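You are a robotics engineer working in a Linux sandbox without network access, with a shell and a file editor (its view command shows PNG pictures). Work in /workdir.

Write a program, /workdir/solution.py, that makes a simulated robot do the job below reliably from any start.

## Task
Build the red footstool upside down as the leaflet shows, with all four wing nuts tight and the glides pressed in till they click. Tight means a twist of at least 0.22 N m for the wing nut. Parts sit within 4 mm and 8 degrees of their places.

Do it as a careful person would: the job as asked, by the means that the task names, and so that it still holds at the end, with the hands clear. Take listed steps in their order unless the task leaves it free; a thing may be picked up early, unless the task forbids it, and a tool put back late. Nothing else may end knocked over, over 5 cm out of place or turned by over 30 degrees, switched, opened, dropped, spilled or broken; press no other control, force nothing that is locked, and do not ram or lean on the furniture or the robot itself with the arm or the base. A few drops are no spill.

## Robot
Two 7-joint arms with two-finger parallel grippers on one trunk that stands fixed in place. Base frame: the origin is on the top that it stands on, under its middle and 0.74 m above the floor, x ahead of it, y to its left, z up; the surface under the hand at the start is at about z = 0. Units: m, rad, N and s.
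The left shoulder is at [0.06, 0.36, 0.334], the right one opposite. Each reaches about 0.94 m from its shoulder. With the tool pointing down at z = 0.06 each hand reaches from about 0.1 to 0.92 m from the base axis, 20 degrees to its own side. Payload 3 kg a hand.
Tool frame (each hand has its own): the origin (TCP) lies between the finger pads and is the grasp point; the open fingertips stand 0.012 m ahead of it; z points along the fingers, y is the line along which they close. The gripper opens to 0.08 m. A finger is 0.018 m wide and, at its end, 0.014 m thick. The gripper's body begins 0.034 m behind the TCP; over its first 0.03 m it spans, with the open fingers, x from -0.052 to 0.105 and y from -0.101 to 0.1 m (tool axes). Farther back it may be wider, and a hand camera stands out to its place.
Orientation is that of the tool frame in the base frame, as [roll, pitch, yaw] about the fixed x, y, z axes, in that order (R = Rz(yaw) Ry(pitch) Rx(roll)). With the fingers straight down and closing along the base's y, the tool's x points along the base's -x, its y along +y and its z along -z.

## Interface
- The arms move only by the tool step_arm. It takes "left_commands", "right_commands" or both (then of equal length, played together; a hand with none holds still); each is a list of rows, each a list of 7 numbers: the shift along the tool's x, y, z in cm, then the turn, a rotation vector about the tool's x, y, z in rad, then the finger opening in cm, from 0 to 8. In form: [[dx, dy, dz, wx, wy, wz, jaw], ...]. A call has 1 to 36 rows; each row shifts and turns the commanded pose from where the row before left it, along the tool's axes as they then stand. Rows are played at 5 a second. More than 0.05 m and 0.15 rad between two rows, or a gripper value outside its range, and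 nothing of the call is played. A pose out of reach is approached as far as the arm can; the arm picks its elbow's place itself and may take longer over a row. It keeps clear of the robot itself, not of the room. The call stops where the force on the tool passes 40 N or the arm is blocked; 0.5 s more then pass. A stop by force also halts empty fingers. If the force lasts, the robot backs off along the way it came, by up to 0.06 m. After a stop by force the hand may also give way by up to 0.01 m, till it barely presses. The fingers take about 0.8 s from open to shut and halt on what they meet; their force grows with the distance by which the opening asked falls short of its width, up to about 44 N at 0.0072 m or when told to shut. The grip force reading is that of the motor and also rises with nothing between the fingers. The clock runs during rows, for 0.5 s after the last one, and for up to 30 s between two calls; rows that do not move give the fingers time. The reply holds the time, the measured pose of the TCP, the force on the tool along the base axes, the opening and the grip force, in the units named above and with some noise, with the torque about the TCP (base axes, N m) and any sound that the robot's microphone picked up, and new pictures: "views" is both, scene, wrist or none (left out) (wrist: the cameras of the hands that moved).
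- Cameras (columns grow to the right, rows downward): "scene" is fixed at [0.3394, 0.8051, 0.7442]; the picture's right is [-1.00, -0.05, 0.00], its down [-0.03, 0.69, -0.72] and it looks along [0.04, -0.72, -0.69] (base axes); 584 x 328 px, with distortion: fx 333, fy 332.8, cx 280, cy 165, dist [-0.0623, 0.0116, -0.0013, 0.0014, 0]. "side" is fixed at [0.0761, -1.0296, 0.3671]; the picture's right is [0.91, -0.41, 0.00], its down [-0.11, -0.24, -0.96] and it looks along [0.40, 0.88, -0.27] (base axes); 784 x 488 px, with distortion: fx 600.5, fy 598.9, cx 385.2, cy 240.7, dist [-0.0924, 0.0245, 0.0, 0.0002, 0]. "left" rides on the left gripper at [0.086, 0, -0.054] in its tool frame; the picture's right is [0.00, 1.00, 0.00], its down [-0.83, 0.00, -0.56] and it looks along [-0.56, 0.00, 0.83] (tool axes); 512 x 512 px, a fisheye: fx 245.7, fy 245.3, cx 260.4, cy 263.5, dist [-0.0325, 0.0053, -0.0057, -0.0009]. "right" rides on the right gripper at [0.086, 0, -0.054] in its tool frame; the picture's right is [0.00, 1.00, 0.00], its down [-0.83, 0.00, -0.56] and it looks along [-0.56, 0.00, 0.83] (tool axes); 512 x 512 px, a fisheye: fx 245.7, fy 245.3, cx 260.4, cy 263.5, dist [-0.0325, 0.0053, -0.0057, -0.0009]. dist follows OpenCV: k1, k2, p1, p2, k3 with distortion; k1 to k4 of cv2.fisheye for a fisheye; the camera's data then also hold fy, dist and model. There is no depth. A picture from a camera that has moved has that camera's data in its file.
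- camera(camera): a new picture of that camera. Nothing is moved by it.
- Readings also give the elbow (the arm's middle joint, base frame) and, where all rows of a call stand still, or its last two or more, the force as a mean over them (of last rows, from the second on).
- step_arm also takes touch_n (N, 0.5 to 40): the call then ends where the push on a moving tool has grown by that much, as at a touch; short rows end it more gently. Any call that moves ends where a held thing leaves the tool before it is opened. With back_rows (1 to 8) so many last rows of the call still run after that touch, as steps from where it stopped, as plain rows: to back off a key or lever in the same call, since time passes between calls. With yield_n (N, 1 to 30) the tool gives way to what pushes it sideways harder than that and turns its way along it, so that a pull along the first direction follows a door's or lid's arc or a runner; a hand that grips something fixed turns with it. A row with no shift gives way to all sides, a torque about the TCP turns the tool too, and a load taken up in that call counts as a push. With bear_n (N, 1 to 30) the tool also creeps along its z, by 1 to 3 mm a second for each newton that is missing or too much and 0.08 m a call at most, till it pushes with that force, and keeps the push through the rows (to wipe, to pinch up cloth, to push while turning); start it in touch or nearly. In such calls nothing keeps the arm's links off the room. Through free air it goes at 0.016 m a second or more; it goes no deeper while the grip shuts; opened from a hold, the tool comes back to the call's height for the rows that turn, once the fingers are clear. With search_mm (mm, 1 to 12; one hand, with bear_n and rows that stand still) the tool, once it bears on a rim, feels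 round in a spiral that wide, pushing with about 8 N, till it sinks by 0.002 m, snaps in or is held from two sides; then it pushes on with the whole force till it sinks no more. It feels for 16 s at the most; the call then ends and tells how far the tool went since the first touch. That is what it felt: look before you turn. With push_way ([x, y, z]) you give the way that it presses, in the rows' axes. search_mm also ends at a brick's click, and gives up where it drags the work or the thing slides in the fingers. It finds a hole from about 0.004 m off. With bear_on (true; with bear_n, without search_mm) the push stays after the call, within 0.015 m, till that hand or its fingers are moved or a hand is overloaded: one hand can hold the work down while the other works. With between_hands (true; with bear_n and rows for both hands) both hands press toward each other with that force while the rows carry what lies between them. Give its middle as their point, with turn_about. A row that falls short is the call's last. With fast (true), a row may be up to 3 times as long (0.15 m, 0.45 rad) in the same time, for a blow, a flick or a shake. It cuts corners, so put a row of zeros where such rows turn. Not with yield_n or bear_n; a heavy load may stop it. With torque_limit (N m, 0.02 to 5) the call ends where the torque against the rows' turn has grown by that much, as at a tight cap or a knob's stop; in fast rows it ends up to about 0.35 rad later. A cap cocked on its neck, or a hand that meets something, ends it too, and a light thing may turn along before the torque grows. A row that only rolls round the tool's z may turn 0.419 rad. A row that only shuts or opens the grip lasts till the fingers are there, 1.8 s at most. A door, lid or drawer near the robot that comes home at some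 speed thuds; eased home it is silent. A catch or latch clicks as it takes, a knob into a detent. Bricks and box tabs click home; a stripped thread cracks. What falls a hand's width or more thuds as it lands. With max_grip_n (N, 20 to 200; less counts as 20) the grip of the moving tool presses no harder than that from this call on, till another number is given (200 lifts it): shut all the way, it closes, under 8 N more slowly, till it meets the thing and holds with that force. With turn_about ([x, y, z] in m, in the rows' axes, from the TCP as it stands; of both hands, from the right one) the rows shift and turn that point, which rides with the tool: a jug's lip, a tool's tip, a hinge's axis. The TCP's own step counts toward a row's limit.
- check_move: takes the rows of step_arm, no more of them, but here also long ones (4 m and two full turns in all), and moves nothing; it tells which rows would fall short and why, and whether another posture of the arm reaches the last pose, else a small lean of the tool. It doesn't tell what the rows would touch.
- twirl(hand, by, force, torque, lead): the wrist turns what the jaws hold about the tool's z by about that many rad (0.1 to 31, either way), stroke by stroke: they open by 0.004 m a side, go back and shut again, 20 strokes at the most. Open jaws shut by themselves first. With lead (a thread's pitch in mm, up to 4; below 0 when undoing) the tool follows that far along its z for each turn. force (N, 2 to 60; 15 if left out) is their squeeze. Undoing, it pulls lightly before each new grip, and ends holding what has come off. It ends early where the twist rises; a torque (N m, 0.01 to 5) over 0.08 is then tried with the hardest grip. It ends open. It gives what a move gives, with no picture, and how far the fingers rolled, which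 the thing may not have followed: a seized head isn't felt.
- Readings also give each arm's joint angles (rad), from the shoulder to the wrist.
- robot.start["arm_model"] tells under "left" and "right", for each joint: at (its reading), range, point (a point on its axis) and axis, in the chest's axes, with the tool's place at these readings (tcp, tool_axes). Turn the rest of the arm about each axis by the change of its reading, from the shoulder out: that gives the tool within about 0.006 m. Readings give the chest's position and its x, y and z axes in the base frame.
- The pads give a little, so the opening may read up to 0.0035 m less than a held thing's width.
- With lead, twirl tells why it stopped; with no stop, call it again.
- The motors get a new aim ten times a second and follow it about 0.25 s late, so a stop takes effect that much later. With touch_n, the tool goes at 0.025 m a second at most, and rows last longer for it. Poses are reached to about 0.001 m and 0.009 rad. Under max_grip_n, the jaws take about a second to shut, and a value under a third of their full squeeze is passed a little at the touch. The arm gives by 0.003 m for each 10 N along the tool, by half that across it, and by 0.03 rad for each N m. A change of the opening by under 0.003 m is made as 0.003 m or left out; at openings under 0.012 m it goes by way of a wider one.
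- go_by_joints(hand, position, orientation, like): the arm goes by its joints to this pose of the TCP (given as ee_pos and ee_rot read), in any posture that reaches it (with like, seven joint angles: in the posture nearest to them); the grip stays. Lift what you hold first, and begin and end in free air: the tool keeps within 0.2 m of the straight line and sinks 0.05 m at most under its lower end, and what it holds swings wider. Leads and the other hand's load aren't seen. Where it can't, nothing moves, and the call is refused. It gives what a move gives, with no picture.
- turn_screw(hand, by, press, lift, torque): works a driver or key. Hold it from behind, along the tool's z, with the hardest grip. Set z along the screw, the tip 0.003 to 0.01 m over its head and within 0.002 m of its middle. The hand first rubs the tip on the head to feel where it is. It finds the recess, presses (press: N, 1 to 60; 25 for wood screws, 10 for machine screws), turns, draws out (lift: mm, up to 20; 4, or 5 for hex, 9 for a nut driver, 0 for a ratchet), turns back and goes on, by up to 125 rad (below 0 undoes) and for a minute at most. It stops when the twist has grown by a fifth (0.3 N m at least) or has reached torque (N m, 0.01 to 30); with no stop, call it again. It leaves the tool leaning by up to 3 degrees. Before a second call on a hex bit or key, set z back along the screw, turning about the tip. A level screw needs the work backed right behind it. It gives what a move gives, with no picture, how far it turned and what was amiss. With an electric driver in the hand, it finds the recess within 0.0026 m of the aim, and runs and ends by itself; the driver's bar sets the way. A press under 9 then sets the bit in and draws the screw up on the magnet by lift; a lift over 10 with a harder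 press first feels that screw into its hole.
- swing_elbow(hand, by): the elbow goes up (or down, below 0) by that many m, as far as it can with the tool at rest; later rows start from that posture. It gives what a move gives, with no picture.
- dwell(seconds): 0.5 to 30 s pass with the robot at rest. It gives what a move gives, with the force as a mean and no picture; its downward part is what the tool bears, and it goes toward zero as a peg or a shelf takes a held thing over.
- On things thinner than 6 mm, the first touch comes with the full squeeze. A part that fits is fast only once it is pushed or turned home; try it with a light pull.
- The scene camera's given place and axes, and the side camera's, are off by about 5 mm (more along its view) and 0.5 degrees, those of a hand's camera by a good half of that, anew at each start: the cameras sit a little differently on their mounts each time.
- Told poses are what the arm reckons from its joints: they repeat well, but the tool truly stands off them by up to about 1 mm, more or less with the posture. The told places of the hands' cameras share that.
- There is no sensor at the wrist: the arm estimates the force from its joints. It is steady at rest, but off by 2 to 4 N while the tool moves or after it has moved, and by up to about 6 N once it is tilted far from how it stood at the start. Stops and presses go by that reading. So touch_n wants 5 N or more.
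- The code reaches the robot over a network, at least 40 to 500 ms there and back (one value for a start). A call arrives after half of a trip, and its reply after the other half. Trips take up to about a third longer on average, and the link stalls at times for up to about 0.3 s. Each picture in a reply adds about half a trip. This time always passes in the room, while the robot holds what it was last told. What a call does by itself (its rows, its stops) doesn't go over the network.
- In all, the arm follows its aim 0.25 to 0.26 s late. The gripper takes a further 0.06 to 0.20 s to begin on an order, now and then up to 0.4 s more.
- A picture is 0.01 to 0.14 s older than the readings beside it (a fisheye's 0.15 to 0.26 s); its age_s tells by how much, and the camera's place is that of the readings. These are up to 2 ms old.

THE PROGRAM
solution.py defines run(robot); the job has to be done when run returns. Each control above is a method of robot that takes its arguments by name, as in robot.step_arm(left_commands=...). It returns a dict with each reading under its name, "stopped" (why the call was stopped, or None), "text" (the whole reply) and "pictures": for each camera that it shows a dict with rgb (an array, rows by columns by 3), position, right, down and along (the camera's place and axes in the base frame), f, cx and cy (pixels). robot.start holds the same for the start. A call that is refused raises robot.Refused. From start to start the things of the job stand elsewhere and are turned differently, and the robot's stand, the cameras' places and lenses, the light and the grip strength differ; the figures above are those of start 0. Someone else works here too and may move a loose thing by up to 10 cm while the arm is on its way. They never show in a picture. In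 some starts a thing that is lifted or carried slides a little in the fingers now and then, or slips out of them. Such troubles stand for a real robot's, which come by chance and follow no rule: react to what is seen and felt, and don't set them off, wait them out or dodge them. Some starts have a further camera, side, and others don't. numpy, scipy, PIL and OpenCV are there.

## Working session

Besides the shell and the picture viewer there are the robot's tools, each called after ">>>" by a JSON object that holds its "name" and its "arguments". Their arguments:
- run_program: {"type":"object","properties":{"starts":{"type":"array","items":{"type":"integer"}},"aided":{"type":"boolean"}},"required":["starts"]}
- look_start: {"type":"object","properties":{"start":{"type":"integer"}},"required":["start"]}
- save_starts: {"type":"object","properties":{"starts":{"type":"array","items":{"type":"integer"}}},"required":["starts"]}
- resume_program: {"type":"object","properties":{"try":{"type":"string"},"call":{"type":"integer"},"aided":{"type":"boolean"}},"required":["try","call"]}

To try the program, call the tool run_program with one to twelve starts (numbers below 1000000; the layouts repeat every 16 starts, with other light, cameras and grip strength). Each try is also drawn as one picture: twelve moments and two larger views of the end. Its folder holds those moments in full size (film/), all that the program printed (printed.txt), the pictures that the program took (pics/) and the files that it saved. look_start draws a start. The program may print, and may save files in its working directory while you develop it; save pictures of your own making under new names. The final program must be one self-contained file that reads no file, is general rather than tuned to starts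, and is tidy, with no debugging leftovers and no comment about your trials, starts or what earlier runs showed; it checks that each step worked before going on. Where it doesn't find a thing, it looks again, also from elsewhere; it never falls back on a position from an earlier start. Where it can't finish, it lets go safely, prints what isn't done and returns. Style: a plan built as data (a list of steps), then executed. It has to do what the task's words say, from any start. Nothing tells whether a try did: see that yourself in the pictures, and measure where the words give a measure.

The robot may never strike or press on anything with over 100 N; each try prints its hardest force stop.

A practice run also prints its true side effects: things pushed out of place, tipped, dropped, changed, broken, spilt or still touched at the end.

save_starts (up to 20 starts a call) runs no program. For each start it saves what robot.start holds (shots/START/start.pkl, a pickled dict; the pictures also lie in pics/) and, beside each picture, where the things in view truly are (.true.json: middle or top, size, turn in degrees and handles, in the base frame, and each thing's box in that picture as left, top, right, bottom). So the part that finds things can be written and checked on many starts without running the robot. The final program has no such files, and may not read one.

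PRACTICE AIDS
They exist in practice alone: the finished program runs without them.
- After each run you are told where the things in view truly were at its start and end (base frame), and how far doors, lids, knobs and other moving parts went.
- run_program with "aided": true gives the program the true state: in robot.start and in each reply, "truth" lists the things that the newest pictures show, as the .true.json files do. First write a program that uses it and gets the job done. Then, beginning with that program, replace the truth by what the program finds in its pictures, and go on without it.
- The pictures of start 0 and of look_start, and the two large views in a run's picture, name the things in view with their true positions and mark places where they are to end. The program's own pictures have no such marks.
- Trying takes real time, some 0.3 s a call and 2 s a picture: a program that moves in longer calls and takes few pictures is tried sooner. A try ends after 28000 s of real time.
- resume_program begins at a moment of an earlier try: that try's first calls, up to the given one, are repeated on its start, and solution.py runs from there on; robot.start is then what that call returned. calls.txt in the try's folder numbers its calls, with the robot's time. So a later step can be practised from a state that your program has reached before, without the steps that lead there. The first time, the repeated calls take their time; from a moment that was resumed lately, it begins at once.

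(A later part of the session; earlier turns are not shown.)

```bash
cd /workdir; wc -l src/*.py; cat build.sh; cat src/00_head.py src/10_kin.py src/20_shapes.py
```

```text
    84 src/00_head.py
    93 src/10_kin.py
   218 src/20_shapes.py
   115 src/25_parts.py
   163 src/30_room.py
   279 src/40_view.py
   236 src/45_find.py
   121 src/50_arm.py
   178 src/60_plan.py
   186 src/70_shop.py
    30 src/75_seats.py
   222 src/80_job.py
   159 src/85_nuts.py
    50 src/90_plan.py
  2134 total
#!/bin/bash
# build.sh [tail.py] : concatenates src/*.py (+ harness + tail) into solution.py ; lib.py is the same without tail
cd /workdir; cat src/*.py > dev/lib.py
if [ -n "$1" ]; then cat dev/lib.py dev/harness.py "$@" > solution.py; else cp dev/lib.py solution.py; fi
python3 -m py_compile solution.py
"""Builds the red footstool upside down, as its leaflet shows."""
import copy
import itertools
import re
from dataclasses import dataclass, field
from typing import NamedTuple

import cv2
import numpy as np
from scipy import ndimage
from scipy.spatial import cKDTree
from scipy.spatial.transform import Rotation

cv2.setNumThreads(1)
X, Y, Z = np.eye(3)
MM, DEG = 0.001, np.pi / 180
HANDS = ('left', 'right')


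# ---------------------------------------------------------------- poses (4 x 4 matrices)

def pose(place=(0, 0, 0), turn=(0, 0, 0)):
    """The pose with this place and this rotation vector."""
    T = np.eye(4)
    T[:3, :3] = cv2.Rodrigues(np.array(turn, float))[0]
    T[:3, 3] = place
    return T


def turned(axis, angle):
    return pose(turn=axis * angle)


def raised(T, height):
    return pose(Z * height) @ T


def inv(T):
    out = np.zeros_like(T)
    out[..., :3, :3] = np.swapaxes(T[..., :3, :3], -1, -2)
    out[..., :3, 3] = -np.einsum('...ji,...j->...i', T[..., :3, :3], T[..., :3, 3])
    out[..., 3, 3] = 1
    return out


def apply(T, points):
    return np.asarray(points) @ np.swapaxes(T[..., :3, :3], -1, -2) + (T[:3, 3] if T.ndim == 2 else T[..., None, :3, 3])


def rotvec(R):
    return Rotation.from_matrix(R[..., :3, :3]).as_rotvec()


def norm(v):
    return np.sqrt(np.einsum('...i,...i', v, v))


def unit(v):
    return v / np.maximum(norm(v), 1e-12)[..., None]


def gap(A, B):
    """Distance and angle between two poses."""
    return norm(A[:3, 3] - B[:3, 3]), norm(rotvec(inv(A) @ B))


def between(A, B, share):
    """The pose at this share of the straight way from A to B."""
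    T = A @ pose(turn=rotvec(inv(A) @ B) * share)
    T[:3, 3] = A[:3, 3] + share * (B[:3, 3] - A[:3, 3])
    return T


def yaw_of(T):
    return np.arctan2(T[1, 0], T[0, 0])


def wrap(angle, period=2 * np.pi):
    return (angle + period / 2) % period - period / 2


def hand_down(place, yaw=0.0, pitch=0.0):
    """A tool pose with the fingers down; pitch lifts the camera, and at yaw 0 the camera is on the robot's side."""
    return pose(place, Z * yaw) @ turned(Y, np.pi) @ turned(Y, pitch)


# ---------------------------------------------------------------- the arms' kinematics

UPPER, FORE, KINK, WRIST, FLANGE = 0.316, 0.384, 0.0825, 0.088, 0.207
LINKS = [pose((a, 0, 0), X * alpha * np.pi / 2) @ pose((0, 0, d)) for a, d, alpha in
         [(0, 0, 0), (0, 0, -1), (0, UPPER, 1), (KINK, 0, 1), (-KINK, FORE, -1), (0, 0, 1), (WRIST, 0, 1)]]
ARM_BALLS = [  # link, centre in its frame, radius
    (0, (0, -0.07, 0), 0.06), (0, (0, 0, -0.07), 0.06), (1, (0, 0, 0.07), 0.06), (1, (0, 0, 0), 0.06),
    (1, (0, -0.07, 0.02), 0.06), (1, (0, -0.13, 0), 0.06), (1, (0, -0.19, 0), 0.06), (2, (0, 0, -0.07), 0.06),
    (2, (0.04, 0.03, -0.03), 0.06), (2, (0.0825, 0.055, 0), 0.057), (3, (0, 0, 0), 0.057), (3, (0, 0, 0.055), 0.057),
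    (3, (-0.05, 0.04, 0.03), 0.06), (3, (-0.0825, 0.09, 0), 0.06), (4, (0, 0, -0.23), 0.058),
    (4, (0, 0.04, -0.18), 0.05), (4, (0, 0.075, -0.13), 0.04), (4, (0, 0.085, -0.07), 0.04),
    (4, (0, 0.08, 0), 0.052), (4, (0, 0.03, 0), 0.052), (5, (0, 0, 0.005), 0.05), (5, (0.045, 0, 0), 0.05),
    (5, (0.088, 0.035, 0), 0.048), (5, (0.088, -0.015, 0), 0.048), (6, (0, 0, 0.07), 0.047),
    (6, (0.045, 0.045, 0.082), 0.028)]
BALL_LINK, BALL_CENTRE, BALL_RADIUS = (np.array(column) for column in zip(*ARM_BALLS))


def spin(angles):
    """Poses turned about z by these angles."""
    T = np.zeros(np.shape(angles) + (4, 4))
    T[..., 0, 0] = T[..., 1, 1] = np.cos(angles)
    T[..., 1, 0] = np.sin(angles)
    T[..., 0, 1] = -T[..., 1, 0]
    T[..., 2, 2] = T[..., 3, 3] = 1
    return T


class Chain:
    """One arm's joints, in the angles that the robot reads."""

    def __init__(self, start, hand):
        model, side = start['arm_model'][hand], 1 if hand == 'right' else -1
        self.low, self.high = np.array(model['range']).T
        self.shoulder = np.array(start['chest position']) + model['point'][0]
        self.sign = np.array([side, 1, side, -1, side, -1, side])
        self.zero = np.array([0, 0, 0, 0, 0, np.pi, side * np.pi / 4])
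        self.tool = pose((0, 0, FLANGE), -Z * (np.pi + side * np.pi / 4))

    def frames(self, q):
        """The frames of the seven links and of the tool, for any array of postures."""
        turns, T, out = spin(q * self.sign + self.zero), pose(self.shoulder), []
        for k in range(7):
            T = T @ LINKS[k] @ turns[..., k, :, :]
            out.append(T)
        return np.stack(out + [T @ self.tool], -3)

    def balls(self, frames):
        links = frames[..., BALL_LINK, :, :]
        return np.einsum('...ij,...j->...i', links[..., :3, :3], BALL_CENTRE) + links[..., :3, 3]

    def slack(self, q):
        """How far postures stay inside the joints' ranges."""
        return np.minimum(q - self.low, self.high - q).min(-1)

    def postures(self, T, count=72):
        """The postures that reach a tool pose, sampled along the last joint."""
        q7 = np.linspace(self.low[6], self.high[6], count) * self.sign[6] + self.zero[6]
        sixth = T @ inv(self.tool) @ spin(-q7) @ inv(LINKS[6])
        v = np.einsum('nji,nj->ni', sixth[:, :3, :3], self.shoulder - sixth[:, :3, 3])
        a, b = np.hypot(UPPER, KINK), np.hypot(FORE, KINK)
        with np.errstate(invalid='ignore'):
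            q4 = np.arccos((a * a + b * b - norm(v) ** 2) / (2 * a * b)) - np.arctan(KINK / UPPER) \
                - np.arctan(KINK / FORE) - np.pi
            u = inv(LINKS[2] @ LINKS[3] @ spin(q4) @ LINKS[4])[:, :3, 3]
            spread = np.arcsin(u[:, 2] / np.hypot(v[:, 0], v[:, 1]))
        out = []
        for q6 in (spread, np.pi - spread) - np.arctan2(v[:, 1], v[:, 0]):
            w = np.einsum('nij,nj->ni', (LINKS[5] @ spin(q6))[:, :3, :3], v)
            q5 = np.arctan2(u[:, 1], u[:, 0]) - np.arctan2(w[:, 1], w[:, 0])
            R = sixth @ inv(LINKS[3] @ spin(q4) @ LINKS[4] @ spin(q5) @ LINKS[5] @ spin(q6))
            for s in (1, -1):
                out.append(np.stack([np.arctan2(s * R[:, 1, 2], s * R[:, 0, 2]), s * np.arccos(R[:, 2, 2].clip(-1, 1)),
                                     np.arctan2(s * R[:, 2, 1], -s * R[:, 2, 0]), q4, q5, q6, q7], 1))
        middle = (self.low + self.high) / 2
        q = middle + wrap((np.concatenate(out) - self.zero) * self.sign - middle)
        return q[self.slack(q) > 0]

    def follow(self, q, poses):
        """The postures through which the arm follows these tool poses, and by how much it misses them."""
        q, out, miss = np.array(q, float), [], 0
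        for T in poses:
            for _ in range(3):
                F = self.frames(q)
                axes, tool = F[..., :7, :3, 2] * self.sign[:, None], F[..., 7, :, :]
                J = np.concatenate([np.cross(axes, tool[..., None, :3, 3] - F[..., :7, :3, 3]), axes * 0.3], -1)
                error = np.concatenate([T[:3, 3] - tool[..., :3, 3], rotvec(T @ inv(tool)) * 0.3], -1)
                step = J @ np.linalg.solve(np.swapaxes(J, -1, -2) @ J + 1e-5 * np.eye(6), error[..., None])
                q = q + step[..., 0].clip(-0.3, 0.3)
            out.append(q)
            miss = np.maximum(miss, norm(error))
        return np.stack(out, -2), miss


# ---------------------------------------------------------------- shapes

class Solids:
    """A union of boxes and cylinders, each given as (pose, half sizes, is a cylinder along its z)."""

    def __init__(self, pieces):
        self.pieces = list(pieces)
        self.frames = np.array([p[0] for p in self.pieces]).reshape(-1, 4, 4)
        self.half = np.array([p[1] for p in self.pieces]).reshape(-1, 3)
        self.round = np.array([p[2] for p in self.pieces], bool)
        self.into = inv(self.frames)
        signs = np.array(list(itertools.product((-1, 1), repeat=3)))
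        self.corners = apply(self.frames, signs * self.half[:, None]).reshape(-1, 3)

    def __add__(self, other):
        return Solids(self.pieces + other.pieces)

    def moved(self, T):
        return Solids((T @ frame, half, is_round) for frame, half, is_round in self.pieces)

    def distance(self, points):
        """The signed distance of points from the union."""
        local = np.abs(apply(self.into, points))
        over = local - self.half[:, None]
        over[self.round, :, 0] = np.hypot(local[self.round, :, 0], local[self.round, :, 1]) - self.half[self.round, :1]
        over[self.round, :, 1] = -1
        return (norm(np.maximum(over, 0)) + np.minimum(over.max(-1), 0)).min(0)

    def nearest(self, points):
        """The distance of the nearest of these points, if it is within 4 cm."""
        points = points[((points > self.corners.min(0) - 0.04) & (points < self.corners.max(0) + 0.04)).all(1)]
        if len(points) > 400:
            rough = self.distance(points[::7])
            centres = points[::7][np.argsort(rough)[:12]]
            points = points[cKDTree(centres).query(points, distance_upper_bound=0.02)[0] < 1]
        return self.distance(points).min() if len(points) else 0.04

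    def hides(self, points, eye, grow=-0.0003):
        """Which points lie behind the union, seen from the eye."""
        start = apply(self.into, points)
        way, half = apply(self.into, eye[None]) - start + 1e-12, self.half[:, None] + grow
        a, b = (-half - start) / way, (half - start) / way
        enter, leave = np.minimum(a, b).max(-1), np.maximum(a, b).min(-1)
        s, w = start[self.round, :, :2], way[self.round, :, :2]
        ww = (w * w).sum(-1)
        middle = -(s * w).sum(-1) / ww
        reach = middle ** 2 - ((s * s).sum(-1) - half[self.round, :, 0] ** 2) / ww
        reach = np.sign(reach) * np.sqrt(np.abs(reach))
        enter[self.round] = np.maximum(enter[self.round], middle - reach)
        leave[self.round] = np.minimum(leave[self.round], middle + reach)
        return ((enter < leave) & (leave > 0) & (enter < 1)).any(0)

    def surface(self, step):
        """Points on the union's surface, at most this far apart, and their normals."""
        points, normals = [], []
        for frame, half, is_round in self.pieces:
            line = [np.linspace(-h, h, int(np.ceil(2 * h / step)) + 1) for h in half]
            faces = [(k, s) for k in ((2,) if is_round else (0, 1, 2)) for s in (-1, 1)]
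            for k, s in faces:
                p = np.stack(np.meshgrid(*line[:k], [s * half[k]], *line[k + 1:]), -1).reshape(-1, 3)
                p = p[norm(p[:, :2]) < half[0]] if is_round else p
                points.append(apply(frame, p))
                normals.append(np.tile(s * frame[:3, k], (len(p), 1)))
            if is_round:
                out = np.repeat(ring(max(8, int(2 * np.pi * half[0] / step) + 1)), len(line[2]), 0)
                points.append(apply(frame, out * half[0] + np.resize(line[2], len(out))[:, None] * Z))
                normals.append(out @ frame[:3, :3].T)
        points, normals = np.concatenate(points), np.concatenate(normals)
        outside = self.distance(points + normals * 1e-4) > 0
        return points[outside], normals[outside]


def ring(count):
    angles = np.arange(count) * 2 * np.pi / count
    return np.stack([np.cos(angles), np.sin(angles), 0 * angles], 1)


def box(x, y, z, frame=np.eye(4)):
    """A box from its spans in mm; a single number stands for a width about the middle."""
    spans = np.array([s if np.ndim(s) else (-s / 2, s / 2) for s in (x, y, z)]) * MM
    return frame @ pose(spans.mean(1)), np.abs(spans[:, 1] - spans[:, 0]) / 2, False


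def rod(diameter, z, frame=np.eye(4)):
    return box(diameter, diameter, z, frame)[:2] + (True,)


def at(x=0.0, y=0.0, z=0.0):
    return pose(np.array([x, y, z]) * MM)


class Edge(NamedTuple):
    """A sample of an edge: the normals of the faces that meet there, the way out, and the colour on its inner side."""
    point: np.ndarray
    way: np.ndarray
    face: np.ndarray
    flank: np.ndarray
    out: np.ndarray
    colour: str = 'own'


class Girth(NamedTuple):
    """A sample of a round stretch, whose outline depends on where it is seen from."""
    point: np.ndarray
    axis: np.ndarray
    radius: float
    slope: float
    colour: str


def line(a, b, face, flank, step=4.0, least=2):
    """Samples along an edge given in mm."""
    a, b = np.array(a, float), np.array(b, float)
    count = max(least, round(norm(b - a) / step))
    return [Edge((a + (b - a) * (k + 1) / (count + 1)) * MM, unit(b - a), face, flank, face + flank) for k in range(count)]


def outline(corners, z, face=Z, step=4.0, least=2, closed=True):
    """The edges round a level face, its corners given anticlockwise."""
    corners = [np.array([*c, z], float) for c in corners]
    return [e for a, b in zip(corners, corners[1:] + corners[:closed])
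            for e in line(a, b, face, unit(np.cross(b - a, Z)), step, least)]


def uprights(corners, low, high, which=range(4)):
    """The upright edges of a prism at these of its corners."""
    corners = np.array([(*c, 0) for c in corners], float)
    flanks = unit(np.cross(np.roll(corners, -1, 0) - corners, Z))
    return [e for k in which for e in line(corners[k] + low * Z, corners[k] + high * Z, flanks[k - 1], flanks[k])]


def rectangle(width, depth, x=0.0, y=0.0):
    return [(x + i * width / 2, y + j * depth / 2) for i, j in ((1, 1), (-1, 1), (-1, -1), (1, -1))]


def circle(diameter, z, face=Z, x=0.0, y=0.0, count=16):
    return [Edge((out * diameter / 2 + (x, y, z)) * MM, np.cross(Z, out), face, out, face + out) for out in ring(count)]


def marking(edges, colour, side=1):
    """These edges as the rim of a hole or a patch of this colour in their first face."""
    return [e._replace(flank=e.face, out=side * e.flank, colour=colour) for e in edges]


def carried(edges, T):
    return [Edge(apply(T, e.point), *(T[:3, :3] @ v for v in e[1:5]), e.colour) for e in edges]


def turning(start, end, frame=np.eye(4), step=4.0, colour='own'):
    """Samples of a cone along the frame's z, from one (height, diameter) in mm to another."""
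    (z0, d0), (z1, d1), count = start, end, max(1, round((end[0] - start[0]) / step))
    return [Girth(apply(frame, Z * (z0 + s * (z1 - z0)) * MM), frame[:3, 2], (d0 + s * (d1 - d0)) * MM / 2,
                  (d1 - d0) / (z1 - z0) / 2, colour) for s in (np.arange(count) + 0.5) / count]


def chamfered(diameter, z, slopes, colour, count):
    """A round edge between two faces whose normals rise by these angles."""
    out = []
    for way in ring(count):
        face, flank = (way * np.cos(a * DEG) + Z * np.sin(a * DEG) for a in slopes)
        out.append(Edge((way * diameter / 2 + Z * z) * MM, np.cross(Z, way), face, flank, face + flank, colour))
    return out


class Shape:
    """A kind of thing: its solids for collisions, and its edges and round stretches for the cameras."""

    def __init__(self, name, colour, pieces, edges=(), girths=(), step=0.004):
        self.name, self.colour, self.solids = name, colour, Solids(pieces)
        self.edges, self.girths = Edge(*map(np.array, zip(*edges))) if edges else None, None
        if girths:
            self.girths = Girth(*map(np.array, zip(*girths)))
        self.cloud, self.normals = self.solids.surface(step)
        self.middle = (self.cloud.min(0) + self.cloud.max(0)) / 2
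        self.radius = norm(self.cloud - self.middle).max()

    def lines(self, eye):
        """The edges that face the eye: points, directions, ways out, whether on the outline, and inner colours."""
        e, g = self.edges, self.girths
        facing = np.stack([(unit(eye - e.point) * n).sum(1) for n in (e.face, e.flank)])
        rim = facing.min(0) < 0
        colour = np.where(rim | (e.colour != 'own'), e.colour, 'any')
        parts = [[a[facing.max(0) > 0.08] for a in (e.point, e.way, e.out, rim, colour)]]
        if g is not None:
            above = ((eye - g.point) * g.axis).sum(1)
            aside = eye - g.point - above[:, None] * g.axis
            cos = ((g.radius + g.slope * above) / np.maximum(norm(aside), 1e-9)).clip(-1, 1)[:, None]
            for side in (-1, 1):
                out = unit(aside) * cos + side * np.cross(g.axis, unit(aside)) * np.sqrt(1 - cos ** 2)
                columns = g.point + out * g.radius[:, None], unit(g.axis + out * g.slope[:, None]), out, above < 9, g.colour
                parts.append([a[np.abs(cos[:, 0]) < 0.9] for a in columns])
        return [np.concatenate(column) for column in zip(*parts)]


@dataclass(eq=False)
class Body:
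    shape: Shape
    T: np.ndarray
    score: float = 0.0

    @property
    def middle(self):
        return apply(self.T, self.shape.middle)


def hand_solids(opening, shut=None):
    """The gripper with its camera, in the tool frame; with shut, also what the fingers sweep as they close that far."""
    inner, outer = (opening if shut is None else shut) / MM / 2, opening / MM / 2
    camera = at(91, 0, -63) @ turned(Y, -34 * DEG)
    pieces = [box(47, 206, (-108, -34)), box(64, 120, (-108, -62)), box((-53, -20), 30, (-78, -41)),
              box(28, 28, 25, camera), box(60, 12, 10, at(55, 0, -82) @ turned(Y, -22 * DEG)), rod(90, (-160, -104))]
    for s in (-1, 1):
        pieces += [box(18, (s * inner, s * (outer + 14.5)), (-2, 12)),
                   box(20, (s * inner, s * (outer + 20)), (-15, -2)),
                   box(22, (s * inner, s * (outer + 27)), (-36, -15))]
    return Solids(pieces)
```

```bash
cd /workdir; cat src/25_parts.py src/30_room.py
```

```text
# ---------------------------------------------------------------- the parts (mm, z up from the foot, as they are built in)

FELT, FELT_X, FELT_Y, FELT_RIM = 67.2, 275.0, 205.0, 67.4
CORD, CORD_X, CORD_Y, CORD_Z = 8.0, 140.65, 105.7, 65.0
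SOCKET_X, SOCKET_Y, SOCKET = 110.0, 75.0, 21.7
STUD, STUD_X, STUD_Y, LOW_STUD, HIGH_STUD = 5.2, 58.0, 40.0, 126.0, 138.0
TENON, TENON_TOP, BLOCK, BLOCK_TOP, LEG_TOP = 20.0, 13.5, 44.0, 62.5, 178.0
SLOT, SLOT_FOOT, SLOT_DEPTH = 9.5, 21.0, 8.0
SHAFT_LOW, SHAFT_HIGH, BEAD, BORE = 28.5, 21.5, 24.3, 5.5
RAIL, RAIL_TOP, TONGUE, TONGUE_FOOT, TONGUE_LENGTH = 16.0, 47.6, 7.4, 10.0, 6.7
NOTCH, NOTCH_FOOT = 26.6, 35.3
CLEAT, CLEAT_TOP, CLEAT_HOLE = 24.0, 11.8, 7.4
HUB_LOW, HUB_HIGH, HUB_TOP, NUT_HOLE, WING, WINGS = 14.0, 12.0, 11.0, 6.0, 3.5, 35.0
STEM, STEM_TOP, CAP, CAP_TOP, SOLE, GLIDE_TOP = 4.0, 11.1, 23.6, 19.2, 17.6, 21.8
PLATE_SIDE, PLATE_TOP, PLATE_PITCH, PLATE_HOLE = 149.5, 20.5, 39.0, 22.8
BAR_LENGTH, BAR_WIDTH, BAR_TOP, BAR_PITCH = 200.0, 36.0, 18.0, 53.5
CORNERS = list(itertools.product((1, -1), repeat=2))
STUDS = [(STUD_X, 0, LOW_STUD), (-STUD_X, 0, LOW_STUD), (0, STUD_Y, HIGH_STUD), (0, -STUD_Y, HIGH_STUD)]


def make_top():
    edges = [e for e in marking(outline(rectangle(FELT_X, FELT_Y), FELT_RIM, step=8), 'red', -1)
             if abs(e.point[0]) < 0.125 or abs(e.point[1]) < 0.09]
    for i, j in CORNERS:
        edges += marking(outline(rectangle(SOCKET, SOCKET, i * SOCKET_X, j * SOCKET_Y), FELT, step=3), 'wood')
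    pieces, girths = [box(286, 216, (0, FELT))], []
    for x, y, z in STUDS:
        pieces.append(rod(STUD, (FELT, z), at(x, y)))
        girths += turning((FELT + 4, STUD), (z - 2, STUD), at(x, y), colour='any')
    for s in (-1, 1):
        for frame, end in ((at(s * CORD_X, 0, CORD_Z) @ turned(X, np.pi / 2), CORD_Y),
                           (at(0, s * CORD_Y, CORD_Z) @ turned(Y, np.pi / 2), CORD_X)):
            girths += turning((15 - end, CORD), (end - 15, CORD), frame, step=8)
    return Shape('top', 'red', pieces, edges, girths)


def make_leg():
    b, s, d = BLOCK / 2, SLOT / 2, BLOCK / 2 - SLOT_DEPTH
    slotted = [(b, b), (s, b), (s, d), (-s, d), (-s, b), (-b, b), (-b, -b), (b, -b), (b, -s), (d, -s), (d, s), (b, s)]
    edges = outline(rectangle(TENON, TENON), 0, -Z) + outline(slotted, BLOCK_TOP) + outline(rectangle(BLOCK, BLOCK), TENON_TOP, -Z)
    edges += uprights(rectangle(TENON, TENON), 0, TENON_TOP) + uprights(rectangle(BLOCK, BLOCK), TENON_TOP, BLOCK_TOP)
    for side, (face, across) in itertools.product((-1, 1), ((X, Y), (Y, X))):
        foot = face * b + across * side * s
        edges += marking(line(foot + Z * SLOT_FOOT, foot + Z * BLOCK_TOP, face, across * side), 'dark')
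    edges += circle(BEAD, LEG_TOP) + marking(circle(BORE, LEG_TOP, count=10), 'dark')
    tall = (TENON_TOP, BLOCK_TOP)
    pieces = [box(TENON, TENON, (0, TENON_TOP)), box((-b, d), (-b, d), tall), box(BLOCK, BLOCK, (TENON_TOP, SLOT_FOOT)),
              box((s, b), (s, b), tall), box((-b, -s), (d, b), tall), box((d, b), (-b, -s), tall),
              rod(SHAFT_LOW, (BLOCK_TOP, 100)), rod(SHAFT_LOW * 0.6 + SHAFT_HIGH * 0.4, (100, 135)), rod(BEAD, (135, LEG_TOP))]
    return Shape('leg', 'wood', pieces, edges, turning((85, SHAFT_LOW), (165, SHAFT_HIGH)))


def make_rail(name, length, notch):
    end, n = length / 2 - TONGUE_LENGTH, notch / 2
    edges = outline(rectangle(2 * end, RAIL), 0, -Z) + uprights(rectangle(2 * end, RAIL), 0, RAIL_TOP)
    pieces = [box(2 * end, RAIL, (0, NOTCH_FOOT))]
    for half in (np.eye(4), turned(Z, np.pi)):
        rim = [(n, -RAIL / 2), (end, -RAIL / 2), (end, -TONGUE / 2), (length / 2, -TONGUE / 2)]
        rim += [(x, -y) for x, y in rim[::-1]]
        part = [e for e in outline(rim, RAIL_TOP) if notch or e.point[0] > 1e-6] + uprights(rim, TONGUE_FOOT, RAIL_TOP, (3, 4))
        part += [e for e in outline(rectangle(length, TONGUE), TONGUE_FOOT, -Z) if e.point[0] > end * MM]
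        if notch:
            part += uprights(rim, NOTCH_FOOT, RAIL_TOP, (0, 7)) + line((-n, RAIL / 2, NOTCH_FOOT), (n, RAIL / 2, NOTCH_FOOT), Z, Y)
        edges += carried(part, half)
        pieces += [box((n, end), RAIL, (0, RAIL_TOP), half), box((end, length / 2), TONGUE, (TONGUE_FOOT, RAIL_TOP), half)]
    return Shape(name, 'wood', pieces, edges)


def make_board(name, length, width, height, holes):
    corners = rectangle(length, width)
    edges = outline(corners, height, step=6) + outline(corners, 0, -Z, step=6) + uprights(corners, 0, height)
    return Shape(name, 'wood', [box(length, width, (0, height))], edges + marking(holes, 'dark'))


def make_cleat(name, length, pitch):
    holes = [e for x in (-pitch, pitch) for z, face in ((CLEAT_TOP, Z), (0, -Z)) for e in circle(CLEAT_HOLE, z, face, x, count=12)]
    return make_board(name, length, CLEAT, CLEAT_TOP, holes)


def make_nut():
    upright = at(0, 0, 0) @ turned(X, np.pi / 2)
    edges = circle(HUB_LOW, 0, -Z, count=12) + circle(HUB_HIGH, HUB_TOP, count=12) + marking(circle(NUT_HOLE, HUB_TOP, count=10), 'dark')
    pieces = [rod((HUB_LOW + HUB_HIGH) / 2, (0, HUB_TOP))]
    wing = [(6.5, 3), (14, 8), (17.5, 14.5), (16.5, 19.5), (13, 21), (9.5, 19), (5.5, 11)]
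    for half in (np.eye(4), turned(Z, np.pi)):
        for s in (-1, 1):
            edges += carried(outline(wing, s * WING / 2, s * Z, step=3, least=1, closed=False), half @ upright)
        pieces += [box(16, WING, 9.5, half @ at(10.5, 0, 12.5) @ turned(Y, -55 * DEG))]
    return Shape('wing nut', 'brass', pieces, edges, turning((0, HUB_LOW), (HUB_TOP, HUB_HIGH), step=3), step=0.002)


def make_glide():
    edges = chamfered(CAP, STEM_TOP, (-90, 0), 'pale', 28) + chamfered(CAP, CAP_TOP, (0, 48), 'pale', 28) \
        + chamfered(SOLE, GLIDE_TOP, (48, 90), 'any', 20)
    pieces = [rod(STEM, (0, STEM_TOP)), rod(CAP, (STEM_TOP, CAP_TOP)), rod(SOLE, (STEM_TOP, GLIDE_TOP))]
    girths = turning((2, STEM), (STEM_TOP, STEM), step=2.5, colour='any') + turning((STEM_TOP, CAP), (CAP_TOP, CAP), step=2.5, colour='pale')
    return Shape('glide', 'white', pieces, edges, girths, step=0.002)


def make_leaflet():
    slope = turned(Y, -60 * DEG)
    pieces = [box((0, 305), 420, (-3, 0), slope), box((0, 268), 420, (0, 3), at(195) @ turned(Y, -99 * DEG))]
    return Shape('leaflet', 'white', pieces, carried(outline(rectangle(305, 420, 152.5), 0, step=12), slope), step=0.008)


LEAFLET = make_leaflet()
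TOP, LEG, NUT, GLIDE = make_top(), make_leg(), make_nut(), make_glide()
LONG_RAIL, NOTCHED_RAIL = make_rail('long rail', 187, 0), make_rail('notched rail', 117, NOTCH)
LONG_CLEAT, SHORT_CLEAT = make_cleat('long cleat', 236, STUD_X), make_cleat('short cleat', 166, STUD_Y)
PLATE = make_board('holder plate', PLATE_SIDE, PLATE_SIDE, PLATE_TOP, [
    e for i, j in CORNERS for e in outline(rectangle(PLATE_HOLE, PLATE_HOLE, i * PLATE_PITCH, j * PLATE_PITCH), PLATE_TOP)])
BAR = make_board('holder bar', BAR_LENGTH, BAR_WIDTH, BAR_TOP, [
    e for k in range(4) for e in circle(8, BAR_TOP, Z, (k - 1.5) * BAR_PITCH, count=8)])


# ---------------------------------------------------------------- clearances and paths

BASE_BALLS = np.array([(-0.08, 0, 0.03, 0.09), *((0, 0, z, 0.075) for z in (0.03, 0.07, 0.11, 0.15)), (0, 0, 0.21, 0.06)])
HAND_BALLS = np.array([(0, -0.07, -0.07, 0.05), (0, 0, -0.07, 0.055), (0, 0.07, -0.07, 0.05), (0.085, 0, -0.065, 0.03),
                       (0, -0.04, -0.01, 0.028), (0, 0.04, -0.01, 0.028)])
FAR = 0.04                              # clearances are told up to here
HAND_MARGIN, LINK_MARGIN = 0.027, 0.02  # the robot keeps that far from itself
WALL = 0.86


class Room:
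    """What one arm has to keep clear of, while the other stands still."""

    def __init__(self, arm, other, bodies):
        self.chain, self.barred = arm.chain, arm.barred
        clouds = [apply(b.T, b.shape.cloud) for b in bodies]
        self.bodies, self.clouds = bodies, clouds
        self.lows, self.highs = np.array([c.min(0) for c in clouds]), np.array([c.max(0) for c in clouds])
        self.tree = cKDTree(np.concatenate(clouds), balanced_tree=False)
        frames = other.chain.frames(other.q)
        bases = [BASE_BALLS[:, :3] + a.chain.shoulder * (1, 1, 0) for a in (arm, other)]
        self.balls = np.concatenate(bases + [other.chain.balls(frames), apply(frames[7], HAND_BALLS[:, :3])])
        self.radii = np.concatenate([BASE_BALLS[:, 3], BASE_BALLS[:, 3], BALL_RADIUS, HAND_BALLS[:, 3]])

    def around_tool(self, T, solids, but=(), table=0.0):
        """The clearance of solids that ride on the tool from all things but some, and from the table, eased by table."""
        corners = apply(T, solids.corners)
        low, high = corners.min(0), corners.max(0)
        least = min(FAR, low[2] + table, WALL - high[0])
        near = np.flatnonzero(((self.lows < high + FAR) & (self.highs > low - FAR)).all(1))
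        near = [self.clouds[k] for k in near if self.bodies[k] not in but]
        return min(least, solids.nearest(apply(inv(T), np.concatenate(near)))) if near else least

    def around_arm(self, postures, hand, load=None):
        """The clearance of the links from things, and of the links, the hand and its load from the robot itself."""
        frames = self.chain.frames(postures)
        balls, tools = self.chain.balls(frames), inv(frames[:, 7])
        moving, near_end, far_end = BALL_LINK > 1, BALL_LINK < 2, BALL_LINK > 3
        things = self.tree.query(balls[:, moving], distance_upper_bound=0.07 + FAR)[0]
        things = np.minimum(things, np.minimum(balls[:, moving, 2], WALL - balls[:, moving, 0])) - BALL_RADIUS[moving]
        fixed = np.concatenate([np.broadcast_to(self.balls, (len(balls),) + self.balls.shape), balls[:, near_end]], 1)
        radii = np.concatenate([self.radii, BALL_RADIUS[near_end]])
        far = norm(balls[:, far_end, None] - fixed[:, None]) - BALL_RADIUS[far_end, None] - radii
        elbow = norm(balls[:, moving & ~far_end, None] - self.balls) - BALL_RADIUS[moving & ~far_end, None] - self.radii
        least = np.minimum(things.min(1), np.minimum(far.min((1, 2)), elbow.min((1, 2))) - LINK_MARGIN).clip(max=FAR)
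        local = apply(tools, fixed)
        rows, columns = np.nonzero(norm(local) < 0.32)
        for solids, margin in [(hand, HAND_MARGIN)] + [(load, 0.0)] * bool(load):
            np.minimum.at(least, rows, solids.distance(local[rows, columns]) - radii[columns] - margin)
        return least

    def shaft(self, T, high, solids, but=()):
        """What the tightness of the tool's way straight down by high to T costs; at T itself it may all but touch."""
        least = FAR * (self.around_tool(T, solids, but, 0.008) > 0.0003)
        for height in np.linspace(0.006, high, int(high / 0.02) + 2):
            if least > 0.002:
                least = min(least, self.around_tool(raised(T, height), solids, but, 0.008))
        return 1.5 * max(0, 1 - least / 0.012) ** 2 if least > 0.002 else np.inf

    def posture(self, T, high, hand, near):
        """The cost of the best posture from which the tool goes straight down by high to T, and that posture."""
        postures = self.chain.postures(T, 48)
        postures = postures[self.chain.slack(postures) > 0.06]
        if not len(postures):
            return np.inf, None
        costs = 0.6 * (1 - self.chain.slack(postures) / 0.5).clip(0) ** 2 + 0.1 * np.abs(postures[:, 2]) + 0.03 * norm(postures - near)
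        costs += sum(2 * np.exp(-(norm(postures - q) / 0.8) ** 2) for q in self.barred)
        order = np.argsort(costs)
        order = np.concatenate([order[:12:2], order[12::max(1, len(order) // 10)]])
        way, miss = self.chain.follow(postures[order], [raised(T, h) for h in np.linspace(0, high, 5)])
        good = (miss < 0.001) & (self.chain.slack(way).min(1) > 0.05) & (np.abs(np.diff(way, axis=1)).max((1, 2)) < 0.2 + high)
        if not good.any():
            return np.inf, None
        way, costs = way[good], costs[order][good]
        room = self.around_arm(way[:, ::2].reshape(-1, 7), hand).reshape(-1, 3).min(1)
        costs += 1.5 * (1 - room / 0.03).clip(0) ** 2 + 0.6 * (1 - self.chain.slack(way).min(1) / 0.3).clip(0) ** 2
        costs[room < 0.002] = np.inf
        return costs.min(), way[costs.argmin(), -1]


class Passage:
    """The search for a way by the joints from one posture to another; its margins grow from what the ends allow."""
    MARGINS, GROWTH = np.array([0.015, 0.03]), np.array([0.06, 0.12])  # of the arm and of the tool

    def __init__(self, room, start, goal, hand, load, rng):
        self.room, self.chain, self.hand, self.load, self.rng = room, room.chain, hand, load, rng
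        self.ends, self.solids = np.array([start, goal]), hand + load if load else hand
        self.barred = [q for q in room.barred if norm(self.ends - q).min() > 0.3]
        tools = self.chain.frames(self.ends)[:, 7]
        self.corners = apply(tools, self.solids.corners)
        self.margins = np.column_stack([room.around_arm(self.ends, hand, load), [room.around_tool(T, self.solids) for T in tools]])

    def free_share(self, a, b):
        """The share of the way from posture a to b that is free."""
        frames = self.chain.frames(np.linspace(a, b, 9))
        marks = np.concatenate([apply(frames[:, 7], self.solids.corners), frames[:, :7, :3, 3]], 1)
        shares = np.linspace(0, 1, int(norm(np.diff(marks, axis=0)).sum(0).max() / 0.015) + 3)
        for first in range(1, len(shares), 16):
            postures = a + shares[first:first + 16, None] * (b - a)
            tools = self.chain.frames(postures)[:, 7]
            moved = norm(apply(tools, self.solids.corners)[:, None] - self.corners).max(-1)
            needs = np.minimum((self.margins - 0.002 + moved[..., None] * self.GROWTH).min(1), self.MARGINS)
            arm_room = self.room.around_arm(postures, self.hand, self.load)
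            for k, (q, T, need) in enumerate(zip(postures, tools, needs)):
                if arm_room[k] < need[0] or self.room.around_tool(T, self.solids) < need[1] \
                        or any(norm(q - barred) < 0.25 for barred in self.barred):
                    return shares[first + k - 1]
        return 1.0

    def aims(self):
        """Postures to head for: above the two ends and in the open, then at random."""
        out = []
        for q, other in (self.ends, self.ends[::-1]):
            T = self.chain.frames(q)[7]
            out_front = (self.chain.shoulder * (1, 0.5, 0) + 0.45 * X - T[:3, 3]) * (1, 1, 0)
            for height, share in itertools.product((0.08, 0.17, 0.28), (0, 0.5)):
                way = [pose((Z * height + out_front * share) * s) @ T for s in np.linspace(0.2, 1, 5)]
                out.append(self.chain.follow(q, way)[0][-1])
            out += [np.append(aim[:6], other[6]) for aim in out[-4:]]
        out = sorted(out + [(a + b) / 2 for a, b in zip(out[:6], out[10:16])], key=lambda q: norm(self.ends - q).sum())
        out += [self.ends[0] + self.rng.uniform(-0.3, 1.3) * (self.ends[1] - self.ends[0]) + self.rng.normal(size=7) * 0.7
                for _ in range(400)]
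        return np.clip(out, self.chain.low + 0.06, self.chain.high - 0.06)

    def grow(self, tree, aim):
        """Extends a tree, a list of paths from its root, towards a posture; gives the new path and whether it got there."""
        path = min(tree, key=lambda p: norm(p[-1] - aim))
        share = self.free_share(path[-1], aim)
        step = (aim - path[-1]) * (1 if share == 1 else 0.8 * share)
        if share == 1 or norm(step) > 0.05:
            tree += [path + [path[-1] + step * s] for s in (0.5, 1)]
            return tree[-1], share == 1
        return None, False

    def shortened(self, path):
        """The path without needless corners, the other way round."""
        path = [a + s * (b - a) for a, b in zip(path, path[1:]) for s in (0, 1 / 3, 2 / 3)] + path[-1:]
        kept = [len(path) - 1]
        while kept[-1]:
            kept.append(next((k for k in range(kept[-1] - 1) if self.free_share(path[kept[-1]], path[k]) == 1), kept[-1] - 1))
        return [path[k] for k in kept]

    def in_stages(self, a, b):
        """The postures after a that lead to b in moves whose arcs are flat enough for the robot."""
        places = self.chain.frames(np.linspace(a, b, 15))[:, 7, :3, 3]
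        if norm(places - np.linspace(places[0], places[-1], 15)).max() < 0.16 and places[:, 2].min() > places[[0, -1], 2].min() - 0.035:
            return [b]
        return self.in_stages(a, (a + b) / 2) + self.in_stages((a + b) / 2, b)

    def search(self):
        """The postures to go through, or None."""
        trees = [[[q]] for q in self.ends]
        if self.free_share(*self.ends) == 1:
            return self.in_stages(*self.ends)
        for aim, side in itertools.product(self.aims(), (0, 1)):
            one = self.grow(trees[side], aim)[0]
            other, joined = self.grow(trees[1 - side], one[-1]) if one else (None, False)
            if joined:
                path = self.shortened(self.shortened((one + other[-2::-1])[::1 - 2 * side]))
                return [q for a, b in zip(path, path[1:]) for q in self.in_stages(a, b)]
        return None
```

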